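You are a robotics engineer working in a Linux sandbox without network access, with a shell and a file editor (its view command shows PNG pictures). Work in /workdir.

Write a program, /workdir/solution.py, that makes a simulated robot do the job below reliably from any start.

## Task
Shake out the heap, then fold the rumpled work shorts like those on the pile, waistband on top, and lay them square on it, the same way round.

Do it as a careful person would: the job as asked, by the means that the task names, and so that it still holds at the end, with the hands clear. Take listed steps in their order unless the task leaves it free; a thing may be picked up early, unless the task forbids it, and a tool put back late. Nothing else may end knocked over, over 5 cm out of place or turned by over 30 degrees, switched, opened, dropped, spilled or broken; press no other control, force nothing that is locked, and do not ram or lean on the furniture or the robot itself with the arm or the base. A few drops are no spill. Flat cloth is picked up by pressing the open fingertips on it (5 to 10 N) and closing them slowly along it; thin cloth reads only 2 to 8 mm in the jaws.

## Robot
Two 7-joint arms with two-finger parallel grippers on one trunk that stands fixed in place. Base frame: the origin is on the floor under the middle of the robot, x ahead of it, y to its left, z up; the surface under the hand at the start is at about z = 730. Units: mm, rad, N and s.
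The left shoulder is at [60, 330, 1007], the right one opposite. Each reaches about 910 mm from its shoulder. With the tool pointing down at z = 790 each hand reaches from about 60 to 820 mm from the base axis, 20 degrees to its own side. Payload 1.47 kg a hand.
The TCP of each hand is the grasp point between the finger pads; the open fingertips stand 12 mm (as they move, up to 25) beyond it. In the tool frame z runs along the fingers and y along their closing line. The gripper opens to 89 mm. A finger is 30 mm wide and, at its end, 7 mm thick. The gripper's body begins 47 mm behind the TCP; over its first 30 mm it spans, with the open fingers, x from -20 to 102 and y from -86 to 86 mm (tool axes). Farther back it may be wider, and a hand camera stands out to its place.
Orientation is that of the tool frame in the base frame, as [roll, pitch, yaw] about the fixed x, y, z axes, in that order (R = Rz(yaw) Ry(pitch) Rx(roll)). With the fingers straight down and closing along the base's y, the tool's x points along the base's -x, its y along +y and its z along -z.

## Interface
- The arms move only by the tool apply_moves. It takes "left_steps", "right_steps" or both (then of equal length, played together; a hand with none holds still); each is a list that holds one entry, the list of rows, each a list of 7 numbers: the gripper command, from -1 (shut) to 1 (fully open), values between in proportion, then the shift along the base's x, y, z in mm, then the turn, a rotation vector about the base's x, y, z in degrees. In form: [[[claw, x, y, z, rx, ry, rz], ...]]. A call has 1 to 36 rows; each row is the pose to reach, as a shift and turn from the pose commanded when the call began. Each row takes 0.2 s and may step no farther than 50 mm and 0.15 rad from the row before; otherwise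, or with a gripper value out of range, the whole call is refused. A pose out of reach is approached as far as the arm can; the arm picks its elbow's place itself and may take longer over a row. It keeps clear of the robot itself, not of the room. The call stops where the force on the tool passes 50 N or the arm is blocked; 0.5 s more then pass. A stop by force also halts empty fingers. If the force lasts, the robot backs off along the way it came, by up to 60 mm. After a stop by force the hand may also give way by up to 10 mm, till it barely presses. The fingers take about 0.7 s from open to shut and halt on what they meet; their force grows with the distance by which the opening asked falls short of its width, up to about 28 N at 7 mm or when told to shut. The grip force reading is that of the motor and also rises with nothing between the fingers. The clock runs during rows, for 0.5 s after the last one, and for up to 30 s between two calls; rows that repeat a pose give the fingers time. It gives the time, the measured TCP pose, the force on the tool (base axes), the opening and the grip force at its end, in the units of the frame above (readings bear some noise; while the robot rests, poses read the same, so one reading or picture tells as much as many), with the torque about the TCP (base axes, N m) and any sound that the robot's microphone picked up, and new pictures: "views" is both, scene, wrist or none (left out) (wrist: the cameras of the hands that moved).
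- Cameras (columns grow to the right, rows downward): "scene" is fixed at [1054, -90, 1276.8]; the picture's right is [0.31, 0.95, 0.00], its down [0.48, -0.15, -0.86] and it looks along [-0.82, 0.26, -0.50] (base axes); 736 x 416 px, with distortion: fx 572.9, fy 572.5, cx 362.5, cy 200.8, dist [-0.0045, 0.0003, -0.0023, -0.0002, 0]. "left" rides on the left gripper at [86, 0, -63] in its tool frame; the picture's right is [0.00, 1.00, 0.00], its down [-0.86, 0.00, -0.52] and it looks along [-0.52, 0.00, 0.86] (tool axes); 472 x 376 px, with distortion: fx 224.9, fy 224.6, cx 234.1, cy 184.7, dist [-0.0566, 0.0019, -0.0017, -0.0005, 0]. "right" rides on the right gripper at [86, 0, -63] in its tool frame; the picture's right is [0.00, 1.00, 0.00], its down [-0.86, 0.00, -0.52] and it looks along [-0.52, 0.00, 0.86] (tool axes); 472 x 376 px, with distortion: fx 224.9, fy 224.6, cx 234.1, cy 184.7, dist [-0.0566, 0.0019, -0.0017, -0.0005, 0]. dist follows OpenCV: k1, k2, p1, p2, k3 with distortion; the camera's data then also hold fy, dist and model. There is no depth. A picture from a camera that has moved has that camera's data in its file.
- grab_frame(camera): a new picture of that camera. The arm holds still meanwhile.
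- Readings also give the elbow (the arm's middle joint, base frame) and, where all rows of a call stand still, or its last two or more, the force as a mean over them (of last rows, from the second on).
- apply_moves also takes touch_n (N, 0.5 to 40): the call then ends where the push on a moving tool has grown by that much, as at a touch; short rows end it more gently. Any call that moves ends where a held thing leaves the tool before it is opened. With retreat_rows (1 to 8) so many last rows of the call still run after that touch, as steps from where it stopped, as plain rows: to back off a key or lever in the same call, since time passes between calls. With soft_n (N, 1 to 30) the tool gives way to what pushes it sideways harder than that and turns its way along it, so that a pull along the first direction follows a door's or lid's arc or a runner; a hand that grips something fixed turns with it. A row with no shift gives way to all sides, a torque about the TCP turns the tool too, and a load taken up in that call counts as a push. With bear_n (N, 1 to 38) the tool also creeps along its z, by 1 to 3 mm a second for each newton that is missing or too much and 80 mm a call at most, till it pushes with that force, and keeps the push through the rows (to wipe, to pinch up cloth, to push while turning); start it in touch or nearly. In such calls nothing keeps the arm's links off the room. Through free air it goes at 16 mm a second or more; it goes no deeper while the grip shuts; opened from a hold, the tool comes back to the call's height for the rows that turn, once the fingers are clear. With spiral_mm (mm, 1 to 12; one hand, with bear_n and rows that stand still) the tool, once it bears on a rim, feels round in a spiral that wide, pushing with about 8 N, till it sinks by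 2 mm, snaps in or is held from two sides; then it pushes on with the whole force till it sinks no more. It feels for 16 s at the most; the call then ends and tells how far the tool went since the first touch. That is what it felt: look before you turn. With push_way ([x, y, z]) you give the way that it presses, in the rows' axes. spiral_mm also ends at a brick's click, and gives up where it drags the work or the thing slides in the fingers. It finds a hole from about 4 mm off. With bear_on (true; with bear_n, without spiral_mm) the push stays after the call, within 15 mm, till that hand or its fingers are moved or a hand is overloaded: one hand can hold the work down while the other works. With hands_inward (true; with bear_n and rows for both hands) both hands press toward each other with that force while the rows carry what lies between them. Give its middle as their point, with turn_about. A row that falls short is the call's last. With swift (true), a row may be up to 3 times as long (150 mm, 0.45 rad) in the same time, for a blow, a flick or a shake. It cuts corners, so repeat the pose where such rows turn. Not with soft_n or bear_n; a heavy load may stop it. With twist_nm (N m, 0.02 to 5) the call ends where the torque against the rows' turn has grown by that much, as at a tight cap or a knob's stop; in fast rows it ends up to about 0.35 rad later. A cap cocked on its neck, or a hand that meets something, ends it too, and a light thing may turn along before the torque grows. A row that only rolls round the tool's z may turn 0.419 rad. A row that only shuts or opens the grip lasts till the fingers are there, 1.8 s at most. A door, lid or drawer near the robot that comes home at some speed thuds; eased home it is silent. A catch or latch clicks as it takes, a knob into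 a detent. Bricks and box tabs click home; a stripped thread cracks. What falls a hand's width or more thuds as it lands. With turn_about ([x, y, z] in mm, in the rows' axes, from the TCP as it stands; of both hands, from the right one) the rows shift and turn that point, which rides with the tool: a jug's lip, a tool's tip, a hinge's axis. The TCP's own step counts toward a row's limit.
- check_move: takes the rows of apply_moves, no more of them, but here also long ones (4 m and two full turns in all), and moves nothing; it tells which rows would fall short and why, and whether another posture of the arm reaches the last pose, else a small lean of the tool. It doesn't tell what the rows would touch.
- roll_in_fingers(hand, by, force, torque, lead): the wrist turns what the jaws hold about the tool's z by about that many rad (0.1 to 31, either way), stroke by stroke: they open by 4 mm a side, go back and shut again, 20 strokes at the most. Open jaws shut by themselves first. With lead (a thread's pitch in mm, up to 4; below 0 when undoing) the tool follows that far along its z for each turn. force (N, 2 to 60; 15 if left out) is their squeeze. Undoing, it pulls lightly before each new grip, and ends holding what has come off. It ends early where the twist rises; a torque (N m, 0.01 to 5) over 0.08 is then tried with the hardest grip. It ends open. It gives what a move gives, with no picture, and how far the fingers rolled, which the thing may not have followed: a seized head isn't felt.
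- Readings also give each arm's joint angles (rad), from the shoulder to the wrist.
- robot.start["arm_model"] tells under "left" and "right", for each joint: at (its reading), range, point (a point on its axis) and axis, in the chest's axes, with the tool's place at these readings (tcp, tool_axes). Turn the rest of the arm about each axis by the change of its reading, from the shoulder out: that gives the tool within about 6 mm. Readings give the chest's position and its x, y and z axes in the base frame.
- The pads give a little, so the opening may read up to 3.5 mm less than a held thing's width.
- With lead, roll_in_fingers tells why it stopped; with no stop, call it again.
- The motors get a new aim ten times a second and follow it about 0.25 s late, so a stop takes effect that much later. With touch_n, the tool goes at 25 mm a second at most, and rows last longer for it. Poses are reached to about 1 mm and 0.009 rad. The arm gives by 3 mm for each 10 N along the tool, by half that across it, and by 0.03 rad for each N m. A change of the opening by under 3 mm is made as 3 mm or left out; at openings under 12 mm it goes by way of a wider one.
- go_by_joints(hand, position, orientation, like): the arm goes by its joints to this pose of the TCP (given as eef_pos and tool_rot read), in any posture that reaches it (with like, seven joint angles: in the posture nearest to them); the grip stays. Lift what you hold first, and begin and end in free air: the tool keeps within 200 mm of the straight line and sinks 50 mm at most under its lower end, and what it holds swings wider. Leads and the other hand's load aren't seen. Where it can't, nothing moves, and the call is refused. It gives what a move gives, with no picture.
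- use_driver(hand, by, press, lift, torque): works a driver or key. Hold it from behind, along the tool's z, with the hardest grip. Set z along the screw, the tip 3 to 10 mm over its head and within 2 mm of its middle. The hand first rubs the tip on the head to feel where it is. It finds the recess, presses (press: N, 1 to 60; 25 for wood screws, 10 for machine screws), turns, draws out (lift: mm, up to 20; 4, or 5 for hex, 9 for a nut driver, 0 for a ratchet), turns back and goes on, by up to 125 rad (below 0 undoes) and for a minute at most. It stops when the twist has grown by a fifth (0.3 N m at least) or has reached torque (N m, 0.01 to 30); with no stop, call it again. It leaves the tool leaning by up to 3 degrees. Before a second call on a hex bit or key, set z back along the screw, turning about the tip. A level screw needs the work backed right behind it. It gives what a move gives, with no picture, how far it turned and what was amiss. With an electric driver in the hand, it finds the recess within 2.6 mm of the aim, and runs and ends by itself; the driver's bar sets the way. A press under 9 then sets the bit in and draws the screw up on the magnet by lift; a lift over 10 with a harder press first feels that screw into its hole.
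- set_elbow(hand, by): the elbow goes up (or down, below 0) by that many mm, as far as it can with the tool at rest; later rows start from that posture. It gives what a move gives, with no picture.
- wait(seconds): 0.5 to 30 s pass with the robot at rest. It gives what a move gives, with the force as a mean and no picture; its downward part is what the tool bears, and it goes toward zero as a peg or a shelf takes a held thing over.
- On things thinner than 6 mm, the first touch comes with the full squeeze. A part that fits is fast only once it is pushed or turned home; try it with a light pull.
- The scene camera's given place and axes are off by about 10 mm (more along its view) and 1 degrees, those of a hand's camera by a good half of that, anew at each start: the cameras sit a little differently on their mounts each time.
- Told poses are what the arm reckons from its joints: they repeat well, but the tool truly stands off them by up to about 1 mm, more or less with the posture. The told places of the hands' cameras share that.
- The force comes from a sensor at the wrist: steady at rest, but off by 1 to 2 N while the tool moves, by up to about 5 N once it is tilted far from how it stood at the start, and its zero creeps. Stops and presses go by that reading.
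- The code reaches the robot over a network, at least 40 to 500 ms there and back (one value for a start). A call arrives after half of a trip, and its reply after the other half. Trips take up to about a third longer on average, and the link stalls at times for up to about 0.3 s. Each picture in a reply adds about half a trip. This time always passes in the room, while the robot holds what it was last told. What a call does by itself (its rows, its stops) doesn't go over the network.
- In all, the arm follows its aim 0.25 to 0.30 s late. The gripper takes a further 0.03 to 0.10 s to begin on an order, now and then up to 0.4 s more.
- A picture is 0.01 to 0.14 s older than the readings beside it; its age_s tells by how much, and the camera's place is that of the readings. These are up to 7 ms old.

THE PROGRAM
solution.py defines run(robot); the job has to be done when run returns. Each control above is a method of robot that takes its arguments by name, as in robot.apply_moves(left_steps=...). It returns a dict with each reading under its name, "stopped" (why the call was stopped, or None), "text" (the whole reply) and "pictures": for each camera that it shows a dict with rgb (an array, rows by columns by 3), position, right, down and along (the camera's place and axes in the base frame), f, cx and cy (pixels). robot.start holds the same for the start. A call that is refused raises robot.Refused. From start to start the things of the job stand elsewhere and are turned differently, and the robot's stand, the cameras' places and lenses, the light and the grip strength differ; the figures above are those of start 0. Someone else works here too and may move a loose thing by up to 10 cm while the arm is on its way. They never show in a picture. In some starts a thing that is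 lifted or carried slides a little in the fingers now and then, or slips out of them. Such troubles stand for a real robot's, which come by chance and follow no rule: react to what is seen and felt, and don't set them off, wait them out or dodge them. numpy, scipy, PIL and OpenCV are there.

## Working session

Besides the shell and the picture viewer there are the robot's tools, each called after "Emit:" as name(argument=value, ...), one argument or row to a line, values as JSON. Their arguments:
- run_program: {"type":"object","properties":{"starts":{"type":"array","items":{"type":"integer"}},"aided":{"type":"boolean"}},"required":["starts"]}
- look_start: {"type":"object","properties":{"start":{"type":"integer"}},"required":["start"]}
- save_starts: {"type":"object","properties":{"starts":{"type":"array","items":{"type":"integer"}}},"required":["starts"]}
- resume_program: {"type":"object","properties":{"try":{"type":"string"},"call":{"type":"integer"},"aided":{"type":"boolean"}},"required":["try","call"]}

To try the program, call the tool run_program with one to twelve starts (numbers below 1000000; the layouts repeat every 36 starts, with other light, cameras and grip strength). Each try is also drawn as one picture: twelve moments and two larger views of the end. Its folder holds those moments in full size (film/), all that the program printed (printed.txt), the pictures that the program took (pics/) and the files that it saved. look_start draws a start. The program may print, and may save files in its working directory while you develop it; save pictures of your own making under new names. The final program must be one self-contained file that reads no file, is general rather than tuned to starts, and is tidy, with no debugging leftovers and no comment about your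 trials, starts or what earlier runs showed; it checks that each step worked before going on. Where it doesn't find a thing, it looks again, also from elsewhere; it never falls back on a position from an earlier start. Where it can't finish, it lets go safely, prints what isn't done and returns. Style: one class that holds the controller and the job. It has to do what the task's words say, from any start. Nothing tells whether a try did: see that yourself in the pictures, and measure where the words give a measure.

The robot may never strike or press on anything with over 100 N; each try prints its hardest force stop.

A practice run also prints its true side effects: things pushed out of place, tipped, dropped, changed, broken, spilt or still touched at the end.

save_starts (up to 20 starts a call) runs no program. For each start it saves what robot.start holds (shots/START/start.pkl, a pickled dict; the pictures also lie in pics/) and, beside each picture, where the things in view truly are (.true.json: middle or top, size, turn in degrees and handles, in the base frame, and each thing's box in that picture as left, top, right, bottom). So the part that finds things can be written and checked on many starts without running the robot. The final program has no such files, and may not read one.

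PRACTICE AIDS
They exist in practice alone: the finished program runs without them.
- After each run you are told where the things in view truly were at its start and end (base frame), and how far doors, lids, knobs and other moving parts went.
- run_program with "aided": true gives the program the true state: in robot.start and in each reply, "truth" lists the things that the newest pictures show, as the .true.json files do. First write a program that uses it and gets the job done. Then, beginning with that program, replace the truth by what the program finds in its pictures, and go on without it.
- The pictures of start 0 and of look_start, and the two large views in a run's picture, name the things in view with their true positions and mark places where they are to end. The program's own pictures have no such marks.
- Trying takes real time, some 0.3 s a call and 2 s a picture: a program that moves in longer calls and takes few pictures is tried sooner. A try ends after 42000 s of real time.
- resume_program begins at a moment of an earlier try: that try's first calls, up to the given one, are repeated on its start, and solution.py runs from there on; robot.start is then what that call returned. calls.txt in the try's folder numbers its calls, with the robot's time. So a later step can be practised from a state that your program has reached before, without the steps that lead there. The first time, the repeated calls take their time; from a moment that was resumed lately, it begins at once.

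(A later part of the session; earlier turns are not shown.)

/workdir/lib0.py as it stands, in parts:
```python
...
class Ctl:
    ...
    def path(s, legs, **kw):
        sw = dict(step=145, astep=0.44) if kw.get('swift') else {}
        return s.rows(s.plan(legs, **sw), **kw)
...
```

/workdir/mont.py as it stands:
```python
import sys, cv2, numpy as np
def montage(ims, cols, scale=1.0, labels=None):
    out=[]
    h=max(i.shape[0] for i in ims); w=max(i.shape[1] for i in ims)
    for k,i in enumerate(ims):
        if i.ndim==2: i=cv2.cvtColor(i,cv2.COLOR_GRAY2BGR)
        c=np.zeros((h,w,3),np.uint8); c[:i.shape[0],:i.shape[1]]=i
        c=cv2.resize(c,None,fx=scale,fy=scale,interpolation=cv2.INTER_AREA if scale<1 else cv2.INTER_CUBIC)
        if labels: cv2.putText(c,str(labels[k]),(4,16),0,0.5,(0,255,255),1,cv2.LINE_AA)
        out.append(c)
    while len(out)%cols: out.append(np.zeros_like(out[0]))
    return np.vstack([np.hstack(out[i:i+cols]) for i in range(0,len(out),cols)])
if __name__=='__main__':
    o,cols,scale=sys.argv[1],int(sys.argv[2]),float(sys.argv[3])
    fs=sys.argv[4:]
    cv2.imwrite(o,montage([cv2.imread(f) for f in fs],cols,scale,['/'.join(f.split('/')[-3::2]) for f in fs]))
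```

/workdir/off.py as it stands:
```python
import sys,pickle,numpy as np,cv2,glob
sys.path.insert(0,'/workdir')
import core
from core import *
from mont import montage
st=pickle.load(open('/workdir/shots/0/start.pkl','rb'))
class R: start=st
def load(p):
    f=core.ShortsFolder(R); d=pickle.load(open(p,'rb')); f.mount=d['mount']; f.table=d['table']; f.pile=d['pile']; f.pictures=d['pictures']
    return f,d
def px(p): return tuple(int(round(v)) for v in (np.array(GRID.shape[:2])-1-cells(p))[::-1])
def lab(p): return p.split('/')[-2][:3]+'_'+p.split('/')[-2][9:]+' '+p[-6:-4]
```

View /workdir/tmp/a.png

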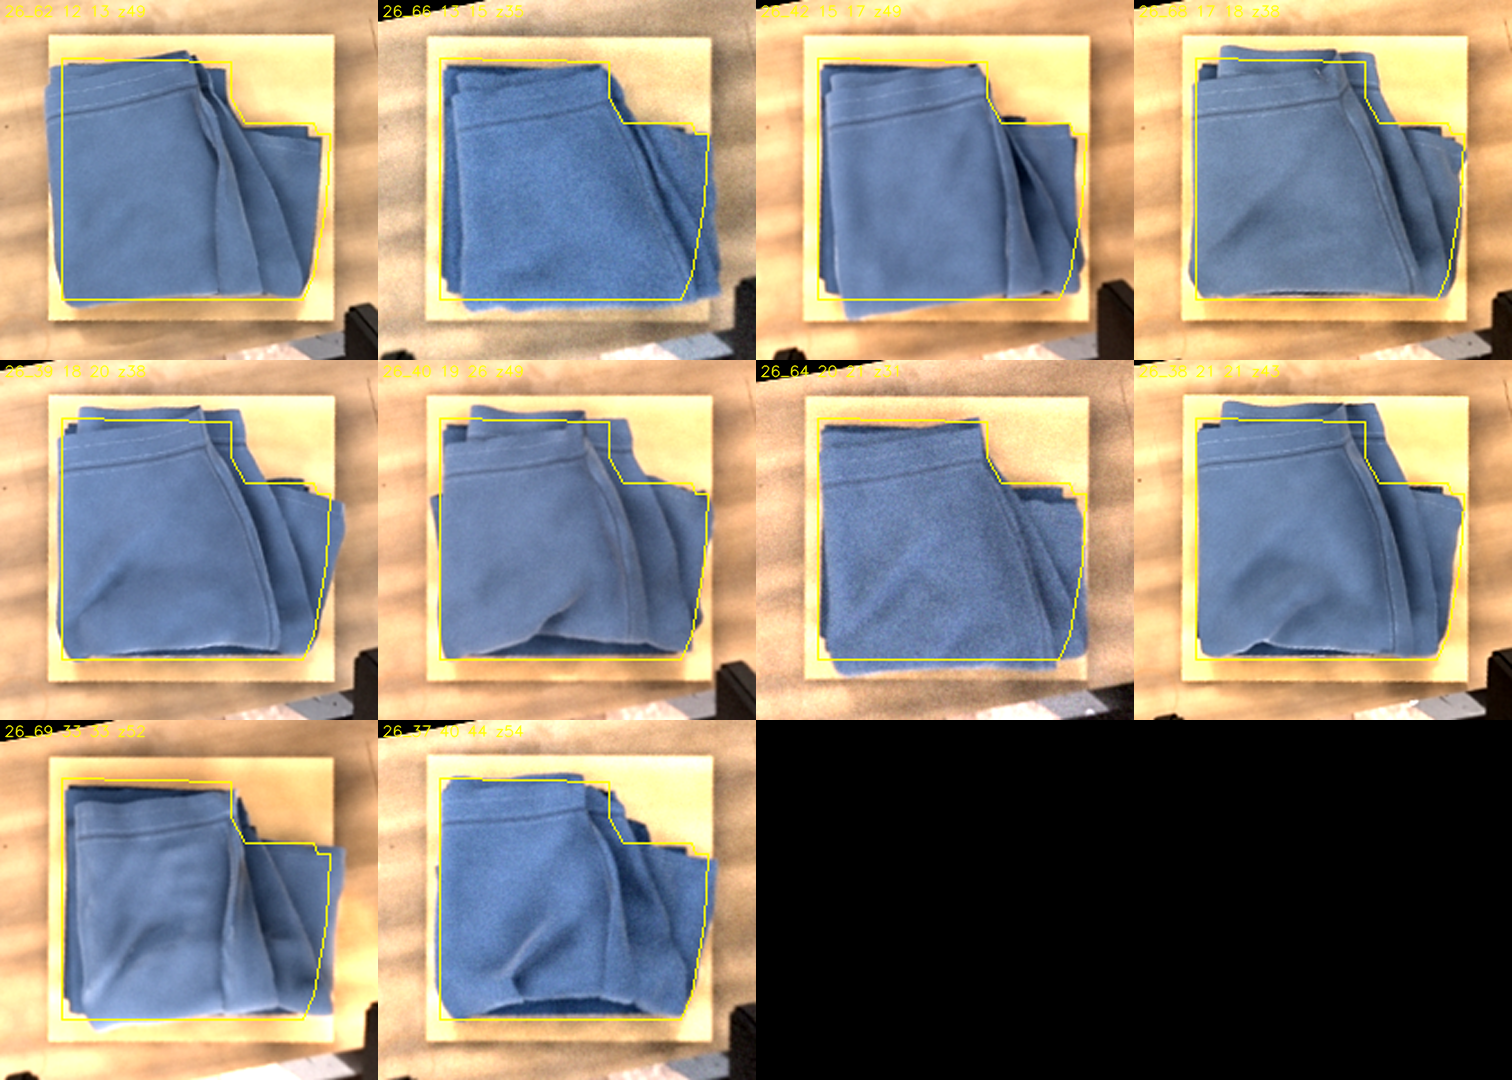

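```bash
cd /workdir; sed -n '/def fold_in_half/,/def take_at/p' tmp/core025.py | head -60; cat tmp/half.py; python3 tmp/half.py 026 halved; for d in runs/025_* runs/026_*; do grep -q "== fold" $d/log.txt && { echo $d; grep -A12 "== fold" $d/log.txt | grep -v "true" | sed -n '4,11p' | sed 's/ q\[[^]]*\]//g; s/ e-\?[0-9]*//g' | cut -c1-200 | tail -4; }; done
```

```text
    def fold_in_half(self, mask, place):
        """Lays the left leg on the right one. Returns True if the hands kept their hold."""
        left, poses, start, end, outs = toward(place[2] + 90), {}, {}, {}, {}
        drag = max(self.lack_of_room(place), 0) * left
        for hand, s, inset, short in (("left", 100, 22, (0, 0)), ("right", 425, 17, (4, 26))):
            rim = [np.array([-at, self.sides_at(mask, place, at)[1]]) for at in (s - 20, s, s + 20)]
            along = unit(rim[0] - rim[2])
            out = np.array([-along[1], along[0]])
            point = rim[1] - inset * out
            start[hand], end[hand] = placed(point, place) + drag, placed(point * [1, -1] + short, place) + drag
            outs[hand] = placed(out, [0, 0, place[2]])
            yaw = heading(outs[hand]) - 90 * (hand == "left")
            poses[hand] = self.stance(hand, start[hand], yaw, 30, self.table)[0]
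        if any(pose is None for pose in poses.values()):
            return False
        if not self.pinch({h: pose - np.r_[drag, np.zeros(5)] for h, pose in poses.items()}, outs, 40):
            return False
        self.holding, legs = set(), []
        if np.linalg.norm(drag) > 3:
            self.move({h: self.shifted(h, np.r_[drag, -12]) for h in HANDS}, step=12)
        for part, rise in ((0.06, 0.25), (0.25, 0.6), (0.5, 0.78), (0.75, 0.6), (0.94, 0.25), (1, 0)):
            legs.append({})
            for h in HANDS:
                tip = np.r_[start[h] + (end[h] - start[h]) * part,
                            self.table + 12 + rise * np.linalg.norm(end[h] - start[h]) / 2]
                yaw = poses[h][3] + part * wrap(2 * (place[2] - poses[h][3]), 180)
                lean = self.at(h, tip + (0, 0, 24), yaw, way=toward(yaw) if h == "left" else None)[4:6]
                legs[-1][h] = self.tipped(tip, yaw, lean)
        held = self.move(*legs[:4], step=40)
        held = self.move(*legs[4:], step=25) and held and self.holds(*HANDS)
        self.move(dict({h: self.shifted(h, grip=-0.1) for h in HANDS}, rows=3), {"rows": 2},
                  dict({h: self.shifted(h, np.r_[-wipe * left, 4], -0.1) for h, wipe in zip(HANDS, (WIPE, 15))}, rows=3),
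                  {h: self.shifted(h, np.r_[-(wipe + 15) * left, 60], -0.1) for h, wipe in zip(HANDS, (WIPE, 15))})
        self.released = []
        return held

    def take_at_fold(self, mask, place):
# half.py RUN : sharp rectified views of the half-folded shorts (tag 'take')
import sys; sys.path.insert(0,'/workdir')
from off import *
ims=[];lb=[]
for p in sorted(glob.glob('runs/%s_*/top_*.pkl'%sys.argv[1])):
    f,d=load(p)
    if d['tag']!=sys.argv[2] or d['mask'] is None: continue
    X,Y=np.meshgrid(np.arange(780,230,-1.),np.arange(210,-140,-1.),indexing='ij'); P=np.dstack([X,Y,np.full(X.shape,738.)])
    tot=0;W=0
    for pic in d['pictures']:
        u,v=f.project(pic,P); c=cv2.remap(pic['rgb'].astype(np.float32),u,v,cv2.INTER_CUBIC); sh=cv2.remap(f.clear_of_fingers(pic),u,v,cv2.INTER_NEAREST)>0
        w=sh*(1e-9+ndimage.distance_transform_edt(sh)**4); tot=tot+c*w[...,None]; W=W+w
    im=tot/np.maximum(W,1e-12)[...,None]; g=np.median(im[200:300,150:200]); im=np.ascontiguousarray(np.clip((im-g)*2.6+130,0,255).astype(np.uint8)[...,::-1])
    t=d['truth']
    if t:
        for q,col in zip(t['own_corners']+[t['neck']],[(0,0,255),(0,128,255),(0,255,0),(0,160,0),(255,255,255)]):
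            cv2.circle(im,(int(210-q[1]),int(780-q[0])),3,col,-1); cv2.putText(im,'%d'%(q[2]-730),(int(215-q[1]),int(780-q[0])),0,.5,col,1)
    ims.append(im); lb.append(lab(p))
cv2.imwrite('tmp/a.png',montage(ims,min(len(ims),4 if len(ims)<=8 else 6),1.05 if len(ims)<=8 else .72,lb))
runs/025_start0
#95 apply {'bear_n': np.float64(7.835571311085605)} t230.6 r54 l[662, 366, 756] F[-2.4, 0.6, 7.3] w40.0/1 r[343, 449, 763] F[-0.8, 1.1, 2.7] w39.7/0
#96 apply {'bear_n': np.float64(7.835571311085605)} t232.0 r61 l[662, 366, 756] F[-2.0, 0.9, 6.9] w40.0/1 r[344, 452, 760] F[-0.9, 0.1, 5.9] w40.0/1
#97 apply {'bear_n': np.float64(7.835571311085605)} t233.9 r94 l[652, 350, 757] F[0.2, 1.6, 6.9] w2.3/24 r[345, 456, 760] F[-0.5, -0.8, 8.2] w2.9/6
#98 apply  t235.5 r73 l[650, 350, 777] F[-1.1, 0.3, 0.0] w2.3/23 r[344, 455, 780] F[-0.4, 1.2, 2.5] w2.9/5
runs/025_start10
#82 apply {'bear_n': np.float64(7.267902190980365)} t238.6 r73 l[643, 383, 755] F[-0.9, -0.5, 2.6] w39.9/0 r[319, 453, 760] F[-0.2, -0.3, 2.4] w39.9/1
#83 apply {'bear_n': np.float64(7.267902190980365)} t240.4 r105 l[644, 383, 754] F[-2.4, -0.5, 7.8] w40.5/1 r[320, 456, 760] F[-0.4, -1.2, 5.5] w40.5/1
#84 apply {'bear_n': np.float64(7.267902190980365)} t242.8 r156 l[635, 366, 756] F[-2.6, 1.7, 6.5] w3.3/9 r[324, 457, 761] F[2.8, -1.8, 7.6] w8.7/18
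#85 apply  t244.1 r82 l[633, 364, 775] F[-3.0, 0.1, 0.1] w3.3/10 r[321, 455, 776] F[1.8, -0.4, -0.4] w8.4/17
runs/025_start15
#137 apply {'bear_n': np.float64(7.17401507402095)} t345.9 r36 l[663, 371, 756] F[-1.1, 0.4, 4.8] w40.0/1 r[344, 451, 760] F[0.0, -1.0, 3.5] w39.6/0
#138 apply {'bear_n': np.float64(7.17401507402095)} t348.5 r82 l[653, 356, 757] F[-3.2, 2.7, 6.9] w3.2/28 r[350, 454, 760] F[3.9, -2.9, 7.0] w3.6/28
#139 apply  t349.3 r34 l[650, 354, 775] F[-3.7, 1.2, -0.2] w3.2/28 r[347, 452, 777] F[3.5, -1.7, -0.3] w3.2/28
#140 apply  t353.8 r128 l[622, 51, 888] F[-4.8, 0.0, 0.1] w3.2/28 r[308, 68, 925] F[5.1, -0.1, -1.2] w3.2/28
runs/025_start16
#100 apply {'bear_n': 7.0} t269.4 r41 l[654, 356, 756] F[-1.0, 0.3, 4.3] w40.0/0 r[334, 437, 760] F[-0.1, 0.1, 2.7] w40.0/0
#101 apply {'bear_n': 7.0} t271.5 r80 l[645, 341, 757] F[-2.0, 2.6, 6.8] w2.8/12 r[339, 440, 760] F[3.4, -2.2, 6.6] w4.0/27
#102 apply  t272.4 r41 l[642, 339, 776] F[-1.7, 0.0, -0.6] w2.8/12 r[336, 439, 776] F[2.5, -0.1, -1.1] w3.7/28
#103 apply  t273.6 r39 l[644, 351, 765] F[-2.5, 0.2, -0.5] w2.8/12 r[337, 451, 766] F[2.6, -0.9, -0.1] w3.7/28
runs/025_start17
#88 apply {'bear_n': np.float64(7.220261392648906)} t234.6 r42 l[645, 385, 756] F[-1.4, -0.2, 5.2] w40.3/1 r[323, 462, 760] F[0.3, -0.1, 0.7] w40.3/0
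#89 apply {'bear_n': np.float64(7.220261392648906)} t236.1 r49 l[646, 385, 756] F[-2.2, -0.2, 7.0] w40.3/1 r[325, 467, 759] F[0.3, -1.4, 4.7] w40.3/0
#90 apply {'bear_n': np.float64(7.220261392648906)} t238.1 r100 l[637, 369, 757] F[-1.1, 2.1, 7.8] w3.2/22 r[329, 469, 759] F[3.2, -3.0, 7.2] w8.0/24
#91 apply  t239.2 r63 l[634, 368, 776] F[-2.4, 0.7, 0.0] w3.2/21 r[327, 468, 776] F[3.1, -1.3, 0.3] w3.5/24
runs/025_start18
#145 apply {'bear_n': np.float64(7.227938779510572)} t382.6 r35 l[664, 368, 756] F[-1.6, 0.3, 5.5] w40.6/1 r[344, 453, 760] F[0.0, -0.7, 2.1] w40.2/0
#146 apply {'bear_n': np.float64(7.227938779510572)} t384.0 r40 l[664, 368, 755] F[-2.2, 0.5, 7.9] w40.6/1 r[344, 456, 759] F[-0.6, -2.3, 4.6] w40.6/1
#147 apply {'bear_n': np.float64(7.227938779510572)} t386.0 r58 l[655, 352, 756] F[-1.0, 2.2, 7.5] w2.7/5 r[347, 458, 760] F[1.3, -2.8, 7.2] w2.3/21
#148 apply  t386.8 r26 l[652, 349, 775] F[-1.6, 0.6, -0.2] w2.7/4 r[345, 456, 776] F[1.7, -1.4, 0.0] w2.3/21
runs/025_start23
#81 apply {'bear_n': 7.0} t206.1 r62 l[657, 359, 757] F[-0.7, -0.1, 2.4] w40.4/0 r[340, 449, 760] F[0.6, -0.7, 1.3] w40.0/0
#82 apply {'bear_n': 7.0} t207.5 r93 l[658, 360, 757] F[-2.2, 0.1, 6.8] w40.8/1 r[341, 452, 760] F[0.4, -1.7, 4.5] w40.4/0
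#83 apply {'bear_n': 7.0} t209.5 r135 l[648, 344, 758] F[-0.9, 2.1, 6.7] w3.2/10 r[344, 453, 761] F[2.0, -1.5, 6.4] w4.0/4
#84 apply  t210.8 r82 l[646, 342, 778] F[-1.4, 0.3, -0.4] w3.2/10 r[341, 452, 779] F[1.6, -0.9, -0.5] w2.4/23
runs/025_start27
#111 apply {'bear_n': np.float64(7.234325964592927)} t304.6 r44 l[641, 380, 756] F[-1.2, 0.2, 4.2] w39.6/0 r[317, 458, 761] F[-0.4, -0.5, 1.6] w39.6/0
#112 apply {'bear_n': np.float64(7.234325964592927)} t306.1 r54 l[641, 380, 756] F[-1.8, 0.7, 7.0] w40.0/1 r[318, 461, 761] F[-0.4, -1.9, 5.1] w39.6/1
#113 apply {'bear_n': np.float64(7.234325964592927)} t308.2 r72 l[632, 365, 757] F[-2.1, 2.7, 7.1] w3.2/28 r[322, 462, 761] F[2.8, -1.8, 6.8] w4.0/10
#114 apply  t309.2 r30 l[629, 363, 776] F[-2.5, 0.4, 0.1] w3.2/28 r[320, 460, 776] F[2.9, -1.5, -0.6] w4.0/9
runs/026_start37
#109 apply {'bear_n': 7.0} t293.0 r41 l[658, 360, 756] F[-1.7, 0.1, 4.8] w40.3/1 r[344, 435, 761] F[1.9, -0.2, 2.6] w39.6/0
#110 apply {'bear_n': 7.0} t294.5 r52 l[658, 360, 756] F[-2.4, 0.5, 7.7] w40.3/1 r[344, 437, 761] F[1.5, -0.9, 5.7] w40.0/1
#111 apply {'bear_n': 7.0} t297.1 r86 l[648, 345, 757] F[0.4, 1.9, 6.3] w2.5/28 r[345, 439, 761] F[2.1, -1.2, 7.4] w2.9/28
#112 apply  t298.2 r30 l[646, 342, 776] F[-0.4, 0.4, -0.7] w2.5/28 r[344, 438, 779] F[2.7, 0.0, 0.2] w2.9/28
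runs/026_start38
#81 apply {'bear_n': np.float64(7.325291159577356)} t235.2 r59 l[664, 362, 757] F[-1.2, 0.4, 3.9] w40.3/1 r[347, 460, 760] F[0.8, -0.6, 0.5] w39.5/0
#82 apply {'bear_n': np.float64(7.325291159577356)} t237.0 r52 l[664, 363, 757] F[-1.9, 0.0, 7.1] w40.3/2 r[350, 466, 759] F[1.0, -2.3, 4.1] w39.5/0
#83 apply {'bear_n': np.float64(7.325291159577356)} t239.4 r73 l[654, 348, 758] F[-0.9, 2.6, 6.7] w2.8/11 r[355, 468, 762] F[5.0, -3.1, 8.1] w2.8/27
#84 apply  t240.6 r42 l[652, 346, 776] F[-2.1, 1.1, -1.1] w2.8/11 r[351, 467, 776] F[2.7, -1.8, -0.3] w2.8/28
runs/026_start39
#80 apply {'bear_n': np.float64(7.2596256329555375)} t230.4 r40 l[663, 359, 756] F[-0.8, 0.4, 3.0] w40.0/0 r[352, 465, 761] F[0.3, -1.5, 1.7] w39.6/0
#81 apply {'bear_n': np.float64(7.2596256329555375)} t231.9 r45 l[664, 359, 756] F[-2.2, 0.4, 8.2] w40.5/1 r[352, 468, 760] F[0.2, -2.3, 5.2] w40.0/0
#82 apply {'bear_n': np.float64(7.2596256329555375)} t234.1 r58 l[653, 344, 757] F[-1.5, 3.1, 6.4] w2.9/11 r[356, 470, 761] F[1.8, -3.8, 7.2] w6.8/12
#83 apply  t235.0 r27 l[651, 342, 776] F[-2.0, 0.9, -0.1] w2.4/10 r[353, 469, 777] F[1.6, -2.3, -0.8] w4.0/4
runs/026_start40
#88 apply {'bear_n': 7.0} t239.5 r36 l[660, 366, 756] F[-1.5, -0.1, 4.4] w40.8/1 r[342, 453, 761] F[0.1, -0.2, 0.6] w40.0/0
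#89 apply {'bear_n': 7.0} t240.9 r42 l[660, 367, 756] F[-2.3, -0.4, 8.1] w40.8/1 r[343, 458, 759] F[0.8, -1.5, 4.5] w40.0/1
#90 apply {'bear_n': 7.0} t243.0 r62 l[650, 351, 757] F[-1.1, 2.1, 5.8] w2.4/4 r[346, 460, 760] F[2.2, -2.7, 6.6] w8.4/22
#91 apply  t244.3 r29 l[649, 349, 777] F[-1.1, 0.2, -0.5] w2.4/4 r[343, 458, 778] F[1.9, -1.2, -0.3] w8.0/21
runs/026_start42
#112 apply {'bear_n': np.float64(7.1273472293556575)} t295.8 r37 l[658, 364, 756] F[-2.0, 0.3, 6.9] w40.0/2 r[336, 451, 761] F[0.1, -0.5, 1.2] w40.0/0
#113 apply {'bear_n': np.float64(7.1273472293556575)} t297.3 r44 l[658, 364, 756] F[-2.1, 0.6, 7.5] w40.0/2 r[338, 454, 760] F[-0.3, -1.9, 4.5] w40.0/0
#114 apply {'bear_n': np.float64(7.1273472293556575)} t299.4 r69 l[649, 349, 757] F[-1.0, 2.4, 7.1] w3.1/28 r[343, 455, 761] F[2.8, -3.0, 6.8] w7.8/12
#115 apply  t300.2 r29 l[646, 348, 776] F[-2.2, 1.0, -0.7] w3.1/28 r[340, 453, 778] F[2.4, -1.5, -0.6] w6.8/9
runs/026_start62
#79 apply {'bear_n': np.float64(7.134847299454585)} t228.9 r50 l[659, 365, 756] F[-1.4, 0.0, 4.0] w39.7/0 r[344, 464, 760] F[-0.4, -0.1, 1.6] w39.7/0
#80 apply {'bear_n': np.float64(7.134847299454585)} t230.5 r56 l[660, 366, 756] F[-1.6, -0.3, 6.7] w39.9/2 r[345, 468, 760] F[-0.3, -1.8, 4.8] w39.7/0
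#81 apply {'bear_n': np.float64(7.134847299454585)} t232.7 r70 l[650, 351, 757] F[-2.4, 2.6, 6.9] w2.3/28 r[350, 471, 761] F[2.8, -2.3, 6.3] w3.6/28
#82 apply  t233.7 r30 l[648, 348, 777] F[-2.2, 0.7, 0.5] w2.3/29 r[347, 469, 776] F[1.7, -1.4, -0.2] w3.6/28
runs/026_start64
#81 apply {'bear_n': np.float64(8.760691927900575)} t212.9 r33 l[659, 366, 756] F[-1.4, -0.2, 7.5] w40.3/1 r[347, 465, 764] F[-1.9, -1.6, 2.8] w39.7/0
#82 apply {'bear_n': np.float64(8.760691927900575)} t214.4 r63 l[659, 366, 756] F[-2.0, -0.3, 9.0] w40.3/1 r[348, 469, 761] F[-1.5, -1.5, 3.2] w39.7/0
#83 apply {'bear_n': np.float64(8.760691927900575)} t215.9 r56 l[659, 366, 756] F[-1.8, -0.2, 8.9] w40.3/2 r[349, 472, 760] F[-2.3, -2.6, 6.8] w40.0/0
#84 apply {'bear_n': np.float64(8.760691927900575)} t218.0 r69 l[651, 351, 757] F[-0.3, 2.7, 7.9] w2.9/12 r[353, 474, 761] F[0.5, -3.4, 8.5] w3.5/28
runs/026_start66
#79 apply {'bear_n': 7.0} t196.9 r33 l[659, 359, 757] F[-0.6, 0.0, 4.0] w39.6/1 r[341, 449, 761] F[0.0, -0.4, 0.9] w39.6/0
#80 apply {'bear_n': 7.0} t198.3 r37 l[659, 359, 757] F[-1.3, 0.6, 6.8] w40.0/1 r[343, 452, 760] F[0.0, -1.7, 4.7] w39.6/0
#81 apply {'bear_n': 7.0} t200.2 r57 l[650, 344, 758] F[-0.5, 2.3, 6.4] w2.8/8 r[345, 454, 761] F[0.7, -2.4, 7.0] w6.9/15
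#82 apply  t201.6 r48 l[649, 342, 778] F[-1.3, 0.6, -0.4] w2.8/9 r[343, 453, 778] F[1.9, -1.4, -0.4] w4.1/28
runs/026_start68
#81 apply {'bear_n': 7.0} t209.4 r31 l[667, 360, 756] F[-0.2, 0.5, 2.5] w39.9/0 r[352, 461, 760] F[0.0, 0.0, 0.6] w40.3/0
#82 apply {'bear_n': 7.0} t210.8 r37 l[667, 360, 756] F[-1.9, 0.4, 8.0] w40.3/1 r[353, 466, 760] F[0.5, -1.7, 4.2] w40.3/1
#83 apply {'bear_n': 7.0} t212.9 r57 l[658, 346, 757] F[-1.3, 2.9, 6.4] w3.0/8 r[357, 468, 761] F[2.4, -3.1, 7.1] w6.8/15
#84 apply  t213.8 r31 l[655, 342, 776] F[-1.9, 0.7, -0.4] w2.7/7 r[354, 467, 776] F[1.9, -1.4, -0.7] w4.6/8
runs/026_start69
#93 apply {'bear_n': 7.0} t241.9 r34 l[647, 359, 757] F[0.2, 0.9, 1.9] w39.5/0 r[329, 449, 760] F[0.3, -0.8, 1.9] w40.0/0
#94 apply {'bear_n': 7.0} t243.3 r42 l[647, 360, 756] F[-2.1, 0.6, 7.2] w40.0/2 r[330, 452, 760] F[-0.5, -2.1, 5.8] w40.0/1
#95 apply {'bear_n': 7.0} t245.3 r87 l[638, 345, 757] F[-1.1, 3.0, 7.0] w2.8/12 r[333, 453, 761] F[1.7, -1.9, 7.3] w3.5/27
#96 apply  t246.3 r34 l[636, 342, 778] F[-1.3, 1.5, -0.3] w2.8/12 r[330, 452, 777] F[1.9, -1.3, -0.3] w3.5/28
```

View /workdir/tmp/a.png

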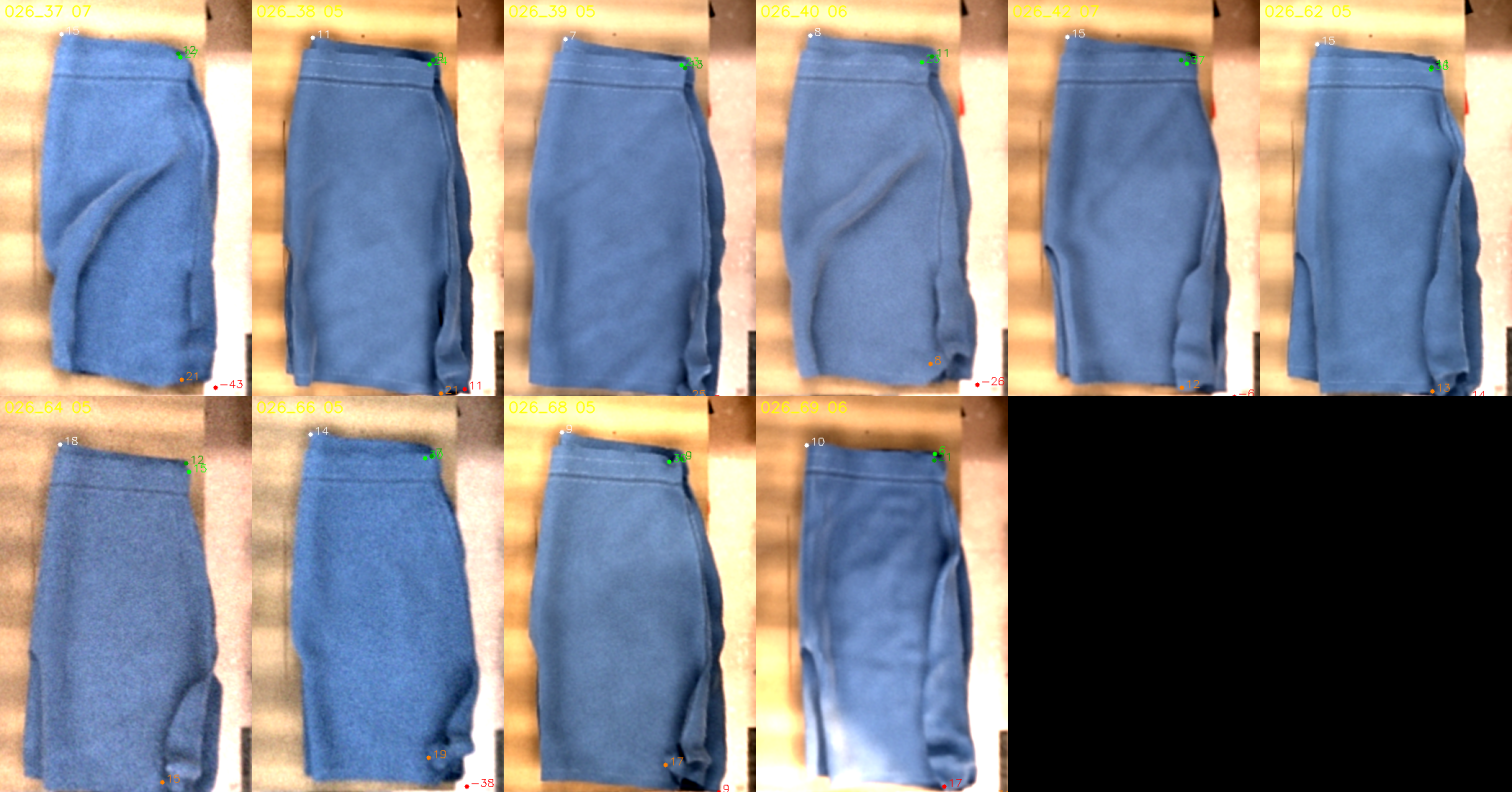

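```bash
cd /workdir; cat tmp/foldfilm.py; ls runs/026_start42/pics | head -100 | tr '\n' ' '; grep -A14 "== fold" runs/026_start42/log.txt | cut -c1-260
```

```text
import sys,glob,json,cv2,numpy as np
sys.path.insert(0,'/workdir')
from mont import montage
run=sys.argv[1]; ims=[];lb=[]
for s in sys.argv[2:]:
    fs=sorted(glob.glob('runs/%s_start%s/pics/*_scene.png'%(run,s)))[:]
    fs=[f for f in fs if int(f.split('/')[-1][:3])>5]
    n=[int(f.split('/')[-1][:3]) for f in fs]
    k=next((i for i in range(1,len(n)) if n[i]-n[i-1]>8),len(n))
    for f in fs[k-4:k]:
        ims.append(np.clip(cv2.imread(f)[150:400,90:490]*1.4,0,255).astype(np.uint8)); lb.append(s+' '+f[-13:-10])
cv2.imwrite('tmp/a.png',montage(ims,4,1,lb))
000_left.json 000_left.png 000_right.json 000_right.png 000_scene.json 000_scene.png 006_left.json 006_left.png 006_right.json 006_right.png 008_left.json 008_left.png 008_right.json 008_right.png 009_left.json 009_left.png 009_right.json 009_right.png 011_left.json 011_left.png 011_right.json 011_right.png 012_left.json 012_left.png 012_right.json 012_right.png 015_left.json 015_left.png 017_left.json 017_left.png 020_left.json 020_left.png 022_left.json 022_left.png 033_left.json 033_left.png 035_left.json 035_left.png 038_left.json 038_left.png 040_left.json 040_left.png 058_left.json 058_left.png 059_left.json 059_left.png 076_left.json 076_left.png 077_left.json 077_left.png 098_left.json 098_left.png 100_left.json 100_left.png 118_left.json 118_left.png 119_left.json 119_left.png 140_left.json 140_left.png 141_left.json 141_left.png 142_scene.json 142_scene.png 143_scene.json 143_scene.png 147_scene.json 147_scene.png 148_scene.json 148_scene.png 149_scene.json 149_scene.png 150_scene.json 150_scene.png 153_left.json 153_left.png 154_left.json 154_left.png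 155_left.json 155_left.png 156_left.json 156_left.png 162_left.json 162_left.png 164_left.json 164_left.png 169_left.json 169_left.png 170_left.json 170_left.png 174_left.json 174_left.png 175_left.json 175_left.png 176_left.json 176_left.png 177_left.json 177_left.png 180_left.json 180_left.png == fold [[648, 346, 754, -27, 0, 0, -1], [335, 445, 757, 73, 10, 34, -1]]
#110 apply  t292.9 r18 l[657, 364, 852] F[0.2, 0.1, -0.5] w39.7/0 e307 q[-0.3, 0.2, -0.7] r[335, 444, 857] F[-0.1, -0.3, 0.7] w40.0/0 e-73 q[0.2, -0.2, 0.0]
   true ([[226, -101, 732], [289, 475, 733], [746, 319, 732], [701, -34, 737], [734, 136, 732]], 751.0, 0.94)
#111 apply  t294.2 r14 l[657, 365, 764] F[-0.1, 0.0, -0.4] w39.7/0 e307 q[-0.3, 0.2, -0.7] r[334, 445, 770] F[-0.3, -0.4, -0.1] w40.0/0 e-61 q[0.2, -0.2, 0.1]
   true ([[226, -101, 732], [290, 475, 732], [746, 319, 732], [701, -34, 737], [734, 136, 732]], 751.0, 0.94)
#112 apply {'bear_n': np.float64(7.1273472293556575)} t295.8 r37 l[658, 364, 756] F[-2.0, 0.3, 6.9] w40.0/2 e307 q[-0.3, 0.2, -0.7] r[336, 451, 761] F[0.1, -0.5, 1.2] w40.0/0 e-58 q[0.2, -0.2, 0.0]
   true ([[226, -101, 732], [291, 478, 732], [746, 319, 732], [701, -34, 737], [734, 136, 732]], 751.0, 0.94)
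#113 apply {'bear_n': np.float64(7.1273472293556575)} t297.3 r44 l[658, 364, 756] F[-2.1, 0.6, 7.5] w40.0/2 e307 q[-0.3, 0.2, -0.7] r[338, 454, 760] F[-0.3, -1.9, 4.5] w40.0/0 e-57 q[0.2, -0.2, 0.0]
   true ([[226, -101, 732], [293, 481, 731], [746, 319, 732], [701, -34, 737], [734, 136, 732]], 751.0, 0.94)
#114 apply {'bear_n': np.float64(7.1273472293556575)} t299.4 r69 l[649, 349, 757] F[-1.0, 2.4, 7.1] w3.1/28 e298 q[-0.3, 0.2, -0.6] r[343, 455, 761] F[2.8, -3.0, 6.8] w7.8/12 e-56 q[0.2, -0.2, 0.0]
   true ([[229, -101, 733], [308, 479, 738], [744, 323, 732], [698, -31, 738], [731, 139, 732]], 753.0, 0.92)
#115 apply  t300.2 r29 l[646, 348, 776] F[-2.2, 1.0, -0.7] w3.1/28 e300 q[-0.3, 0.2, -0.6] r[340, 453, 778] F[2.4, -1.5, -0.6] w6.8/9 e-58 q[0.2, -0.2, 0.0]
   true ([[229, -101, 733], [312, 485, 737], [739, 328, 735], [697, -29, 738], [730, 142, 732]], 770.0, 0.91)
#116 apply  t304.6 r108 l[613, 50, 879] F[-2.0, 0.7, -0.6] w3.1/28 e276 q[0.4, -0.3, 0.7] r[297, 95, 914] F[2.2, -0.2, -0.8] w6.5/8 e-260 q[0.3, -0.0, -0.5]
   true ([[229, -101, 732], [265, 93, 862], [705, 63, 834], [697, -29, 738], [730, 140, 734]], 905.0, 0.49)
```

```bash
cd /workdir; cat > tmp/foldfilm.py <<'E'
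import sys,glob,json,cv2,numpy as np
sys.path.insert(0,'/workdir')
from mont import montage
run=sys.argv[1]; ims=[];lb=[]
for s in sys.argv[2:]:
    fs=sorted(glob.glob('runs/%s_start%s/pics/*_scene.png'%(run,s)))[:]
    fs=[f for f in fs if int(f.split('/')[-1][:3])>5]
    n=[int(f.split('/')[-1][:3]) for f in fs]
    k=next((i for i in range(3,len(n)) if n[i]-n[i-1]>4 and i>4),len(n))
    for f in fs[k-4:k]:
        ims.append(np.clip(cv2.imread(f)[130:330,130:450]*1.4,0,255).astype(np.uint8)); lb.append(s+' '+f[-13:-10])
cv2.imwrite('tmp/a.png',montage(ims,4,1.2,lb))
E
python3 tmp/foldfilm.py 026 42 38 37 66
```

```text
(no output)
```

View /workdir/tmp/a.png

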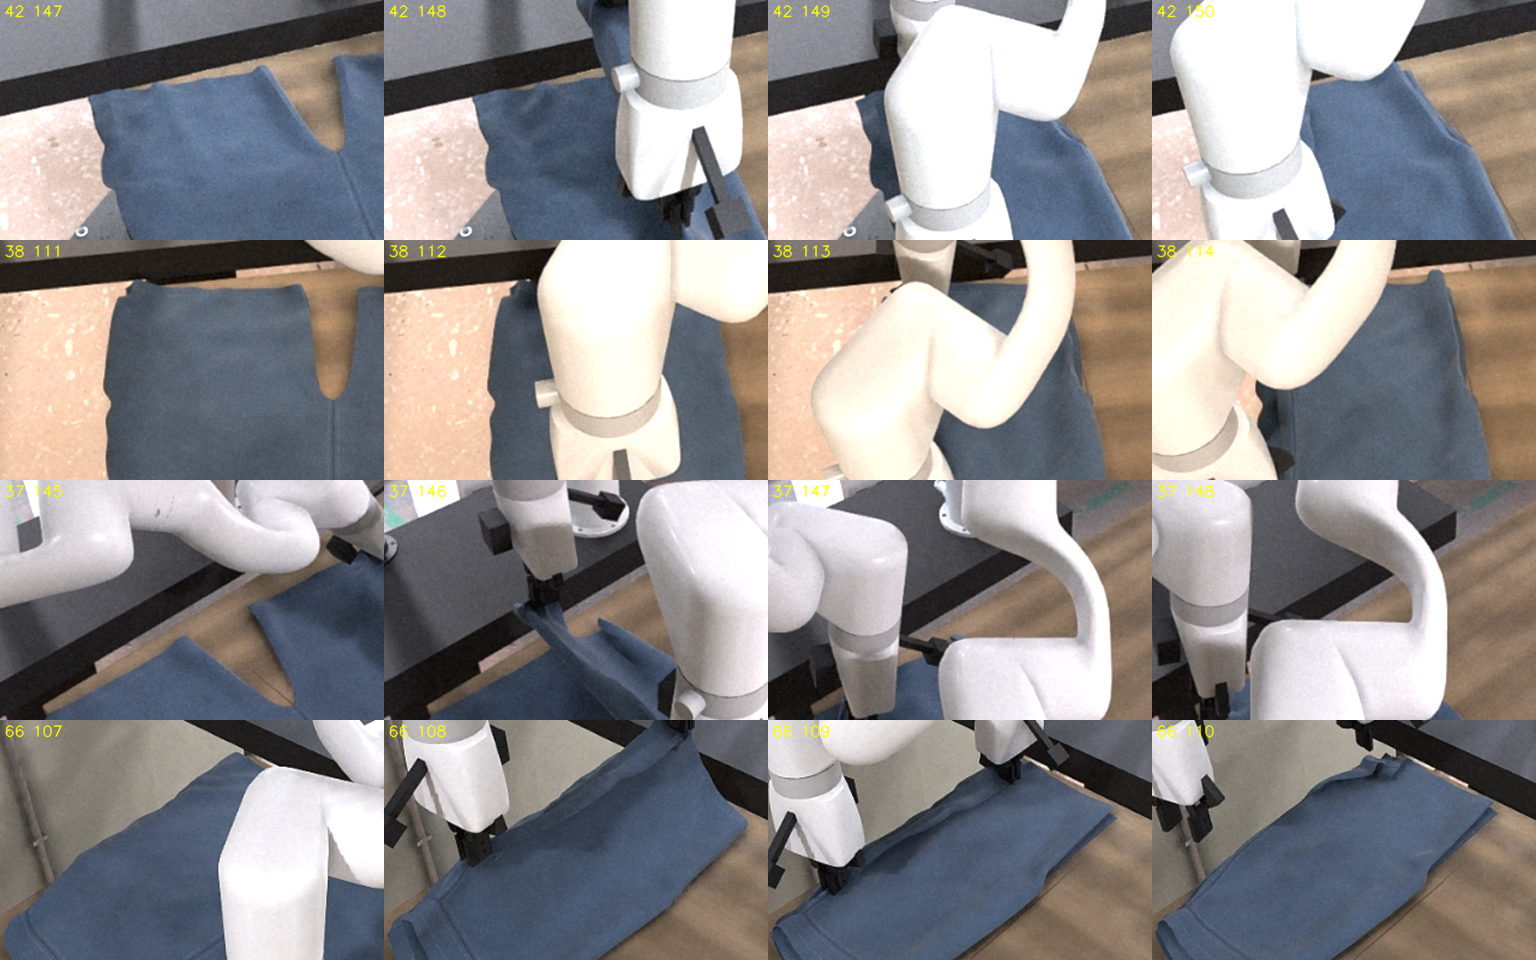

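```bash
cd /workdir; cat > tmp/t1.py <<'E'
import sys; sys.path.insert(0,'/workdir')
from off import *
for p in sorted(glob.glob('runs/026_start64/top_*.pkl')):
    d=pickle.load(open(p,'rb'))
    if d['tag'] in('fold','final','take'): print(d['tag'],d['truth'],'\n')
print(d['true_pile'],d['pile'])
E
python3 tmp/t1.py; python3 - <<'E'
import json
for t in json.load(open('/workdir/shots/0/pics/000_scene.true.json')): print(t)
E
```

```text
fold {'name': 'blue work shorts', 'centre': [488.0, 175.0, 734.0], 'corners': [[209.0, -62.0, 730.0], [687.0, -55.0, 746.0], [749.0, 325.0, 745.0], [298.0, 503.0, 743.0]], 'top_z': 760.0, 'own_corners': [[212.0, -62.0, 743.0], [298.0, 503.0, 743.0], [749.0, 325.0, 745.0], [687.0, -55.0, 746.0]], 'lies_open': 0.96, 'neck': [721.0, 133.0, 733.0]} 

take {'name': 'blue work shorts', 'centre': [460.0, 38.0, 737.0], 'corners': [[209.0, -69.0, 730.0], [687.0, -48.0, 742.0], [713.0, 128.0, 738.0], [252.0, 177.0, 743.0]], 'top_z': 766.0, 'own_corners': [[211.0, -71.0, 743.0], [244.0, -15.0, 745.0], [675.0, -52.0, 745.0], [687.0, -48.0, 742.0]], 'lies_open': 0.48, 'neck': [713.0, 127.0, 748.0]} 

final {'name': 'blue work shorts', 'centre': [428.0, 442.0, 784.0], 'corners': [[298.0, 296.0, 770.0], [584.0, 371.0, 789.0], [599.0, 552.0, 784.0], [325.0, 580.0, 785.0]], 'top_z': 805.0, 'own_corners': [[455.0, 291.0, 779.0], [440.0, 332.0, 775.0], [569.0, 373.0, 795.0], [584.0, 371.0, 789.0]], 'lies_open': 0.31, 'neck': [599.0, 552.0, 784.0]} 

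{'name': 'folded blue work shorts', 'centre': [452.0, 425.0, 766.0], 'size': [317.0, 278.0, 16.0], 'yaw': -100.0, 'tilt': 0, 'foot_top_z': [758.0, 774.0]} [451.95582745 426.5773465  -11.01122399]
time_s
things
```

```bash
cd /workdir; python3 tmp/half.py 025 halved; cp tmp/a.png tmp/b.png; sed -i "s/if d\['tag'\]!=sys.argv\[2\] or/if (d['tag']!=sys.argv[2] and lab(p) not in sys.argv[3:]) or/" tmp/half.py; python3 tmp/half.py 025 halved "025_15 08" "025_17 06"
```

```text
(no output)
```

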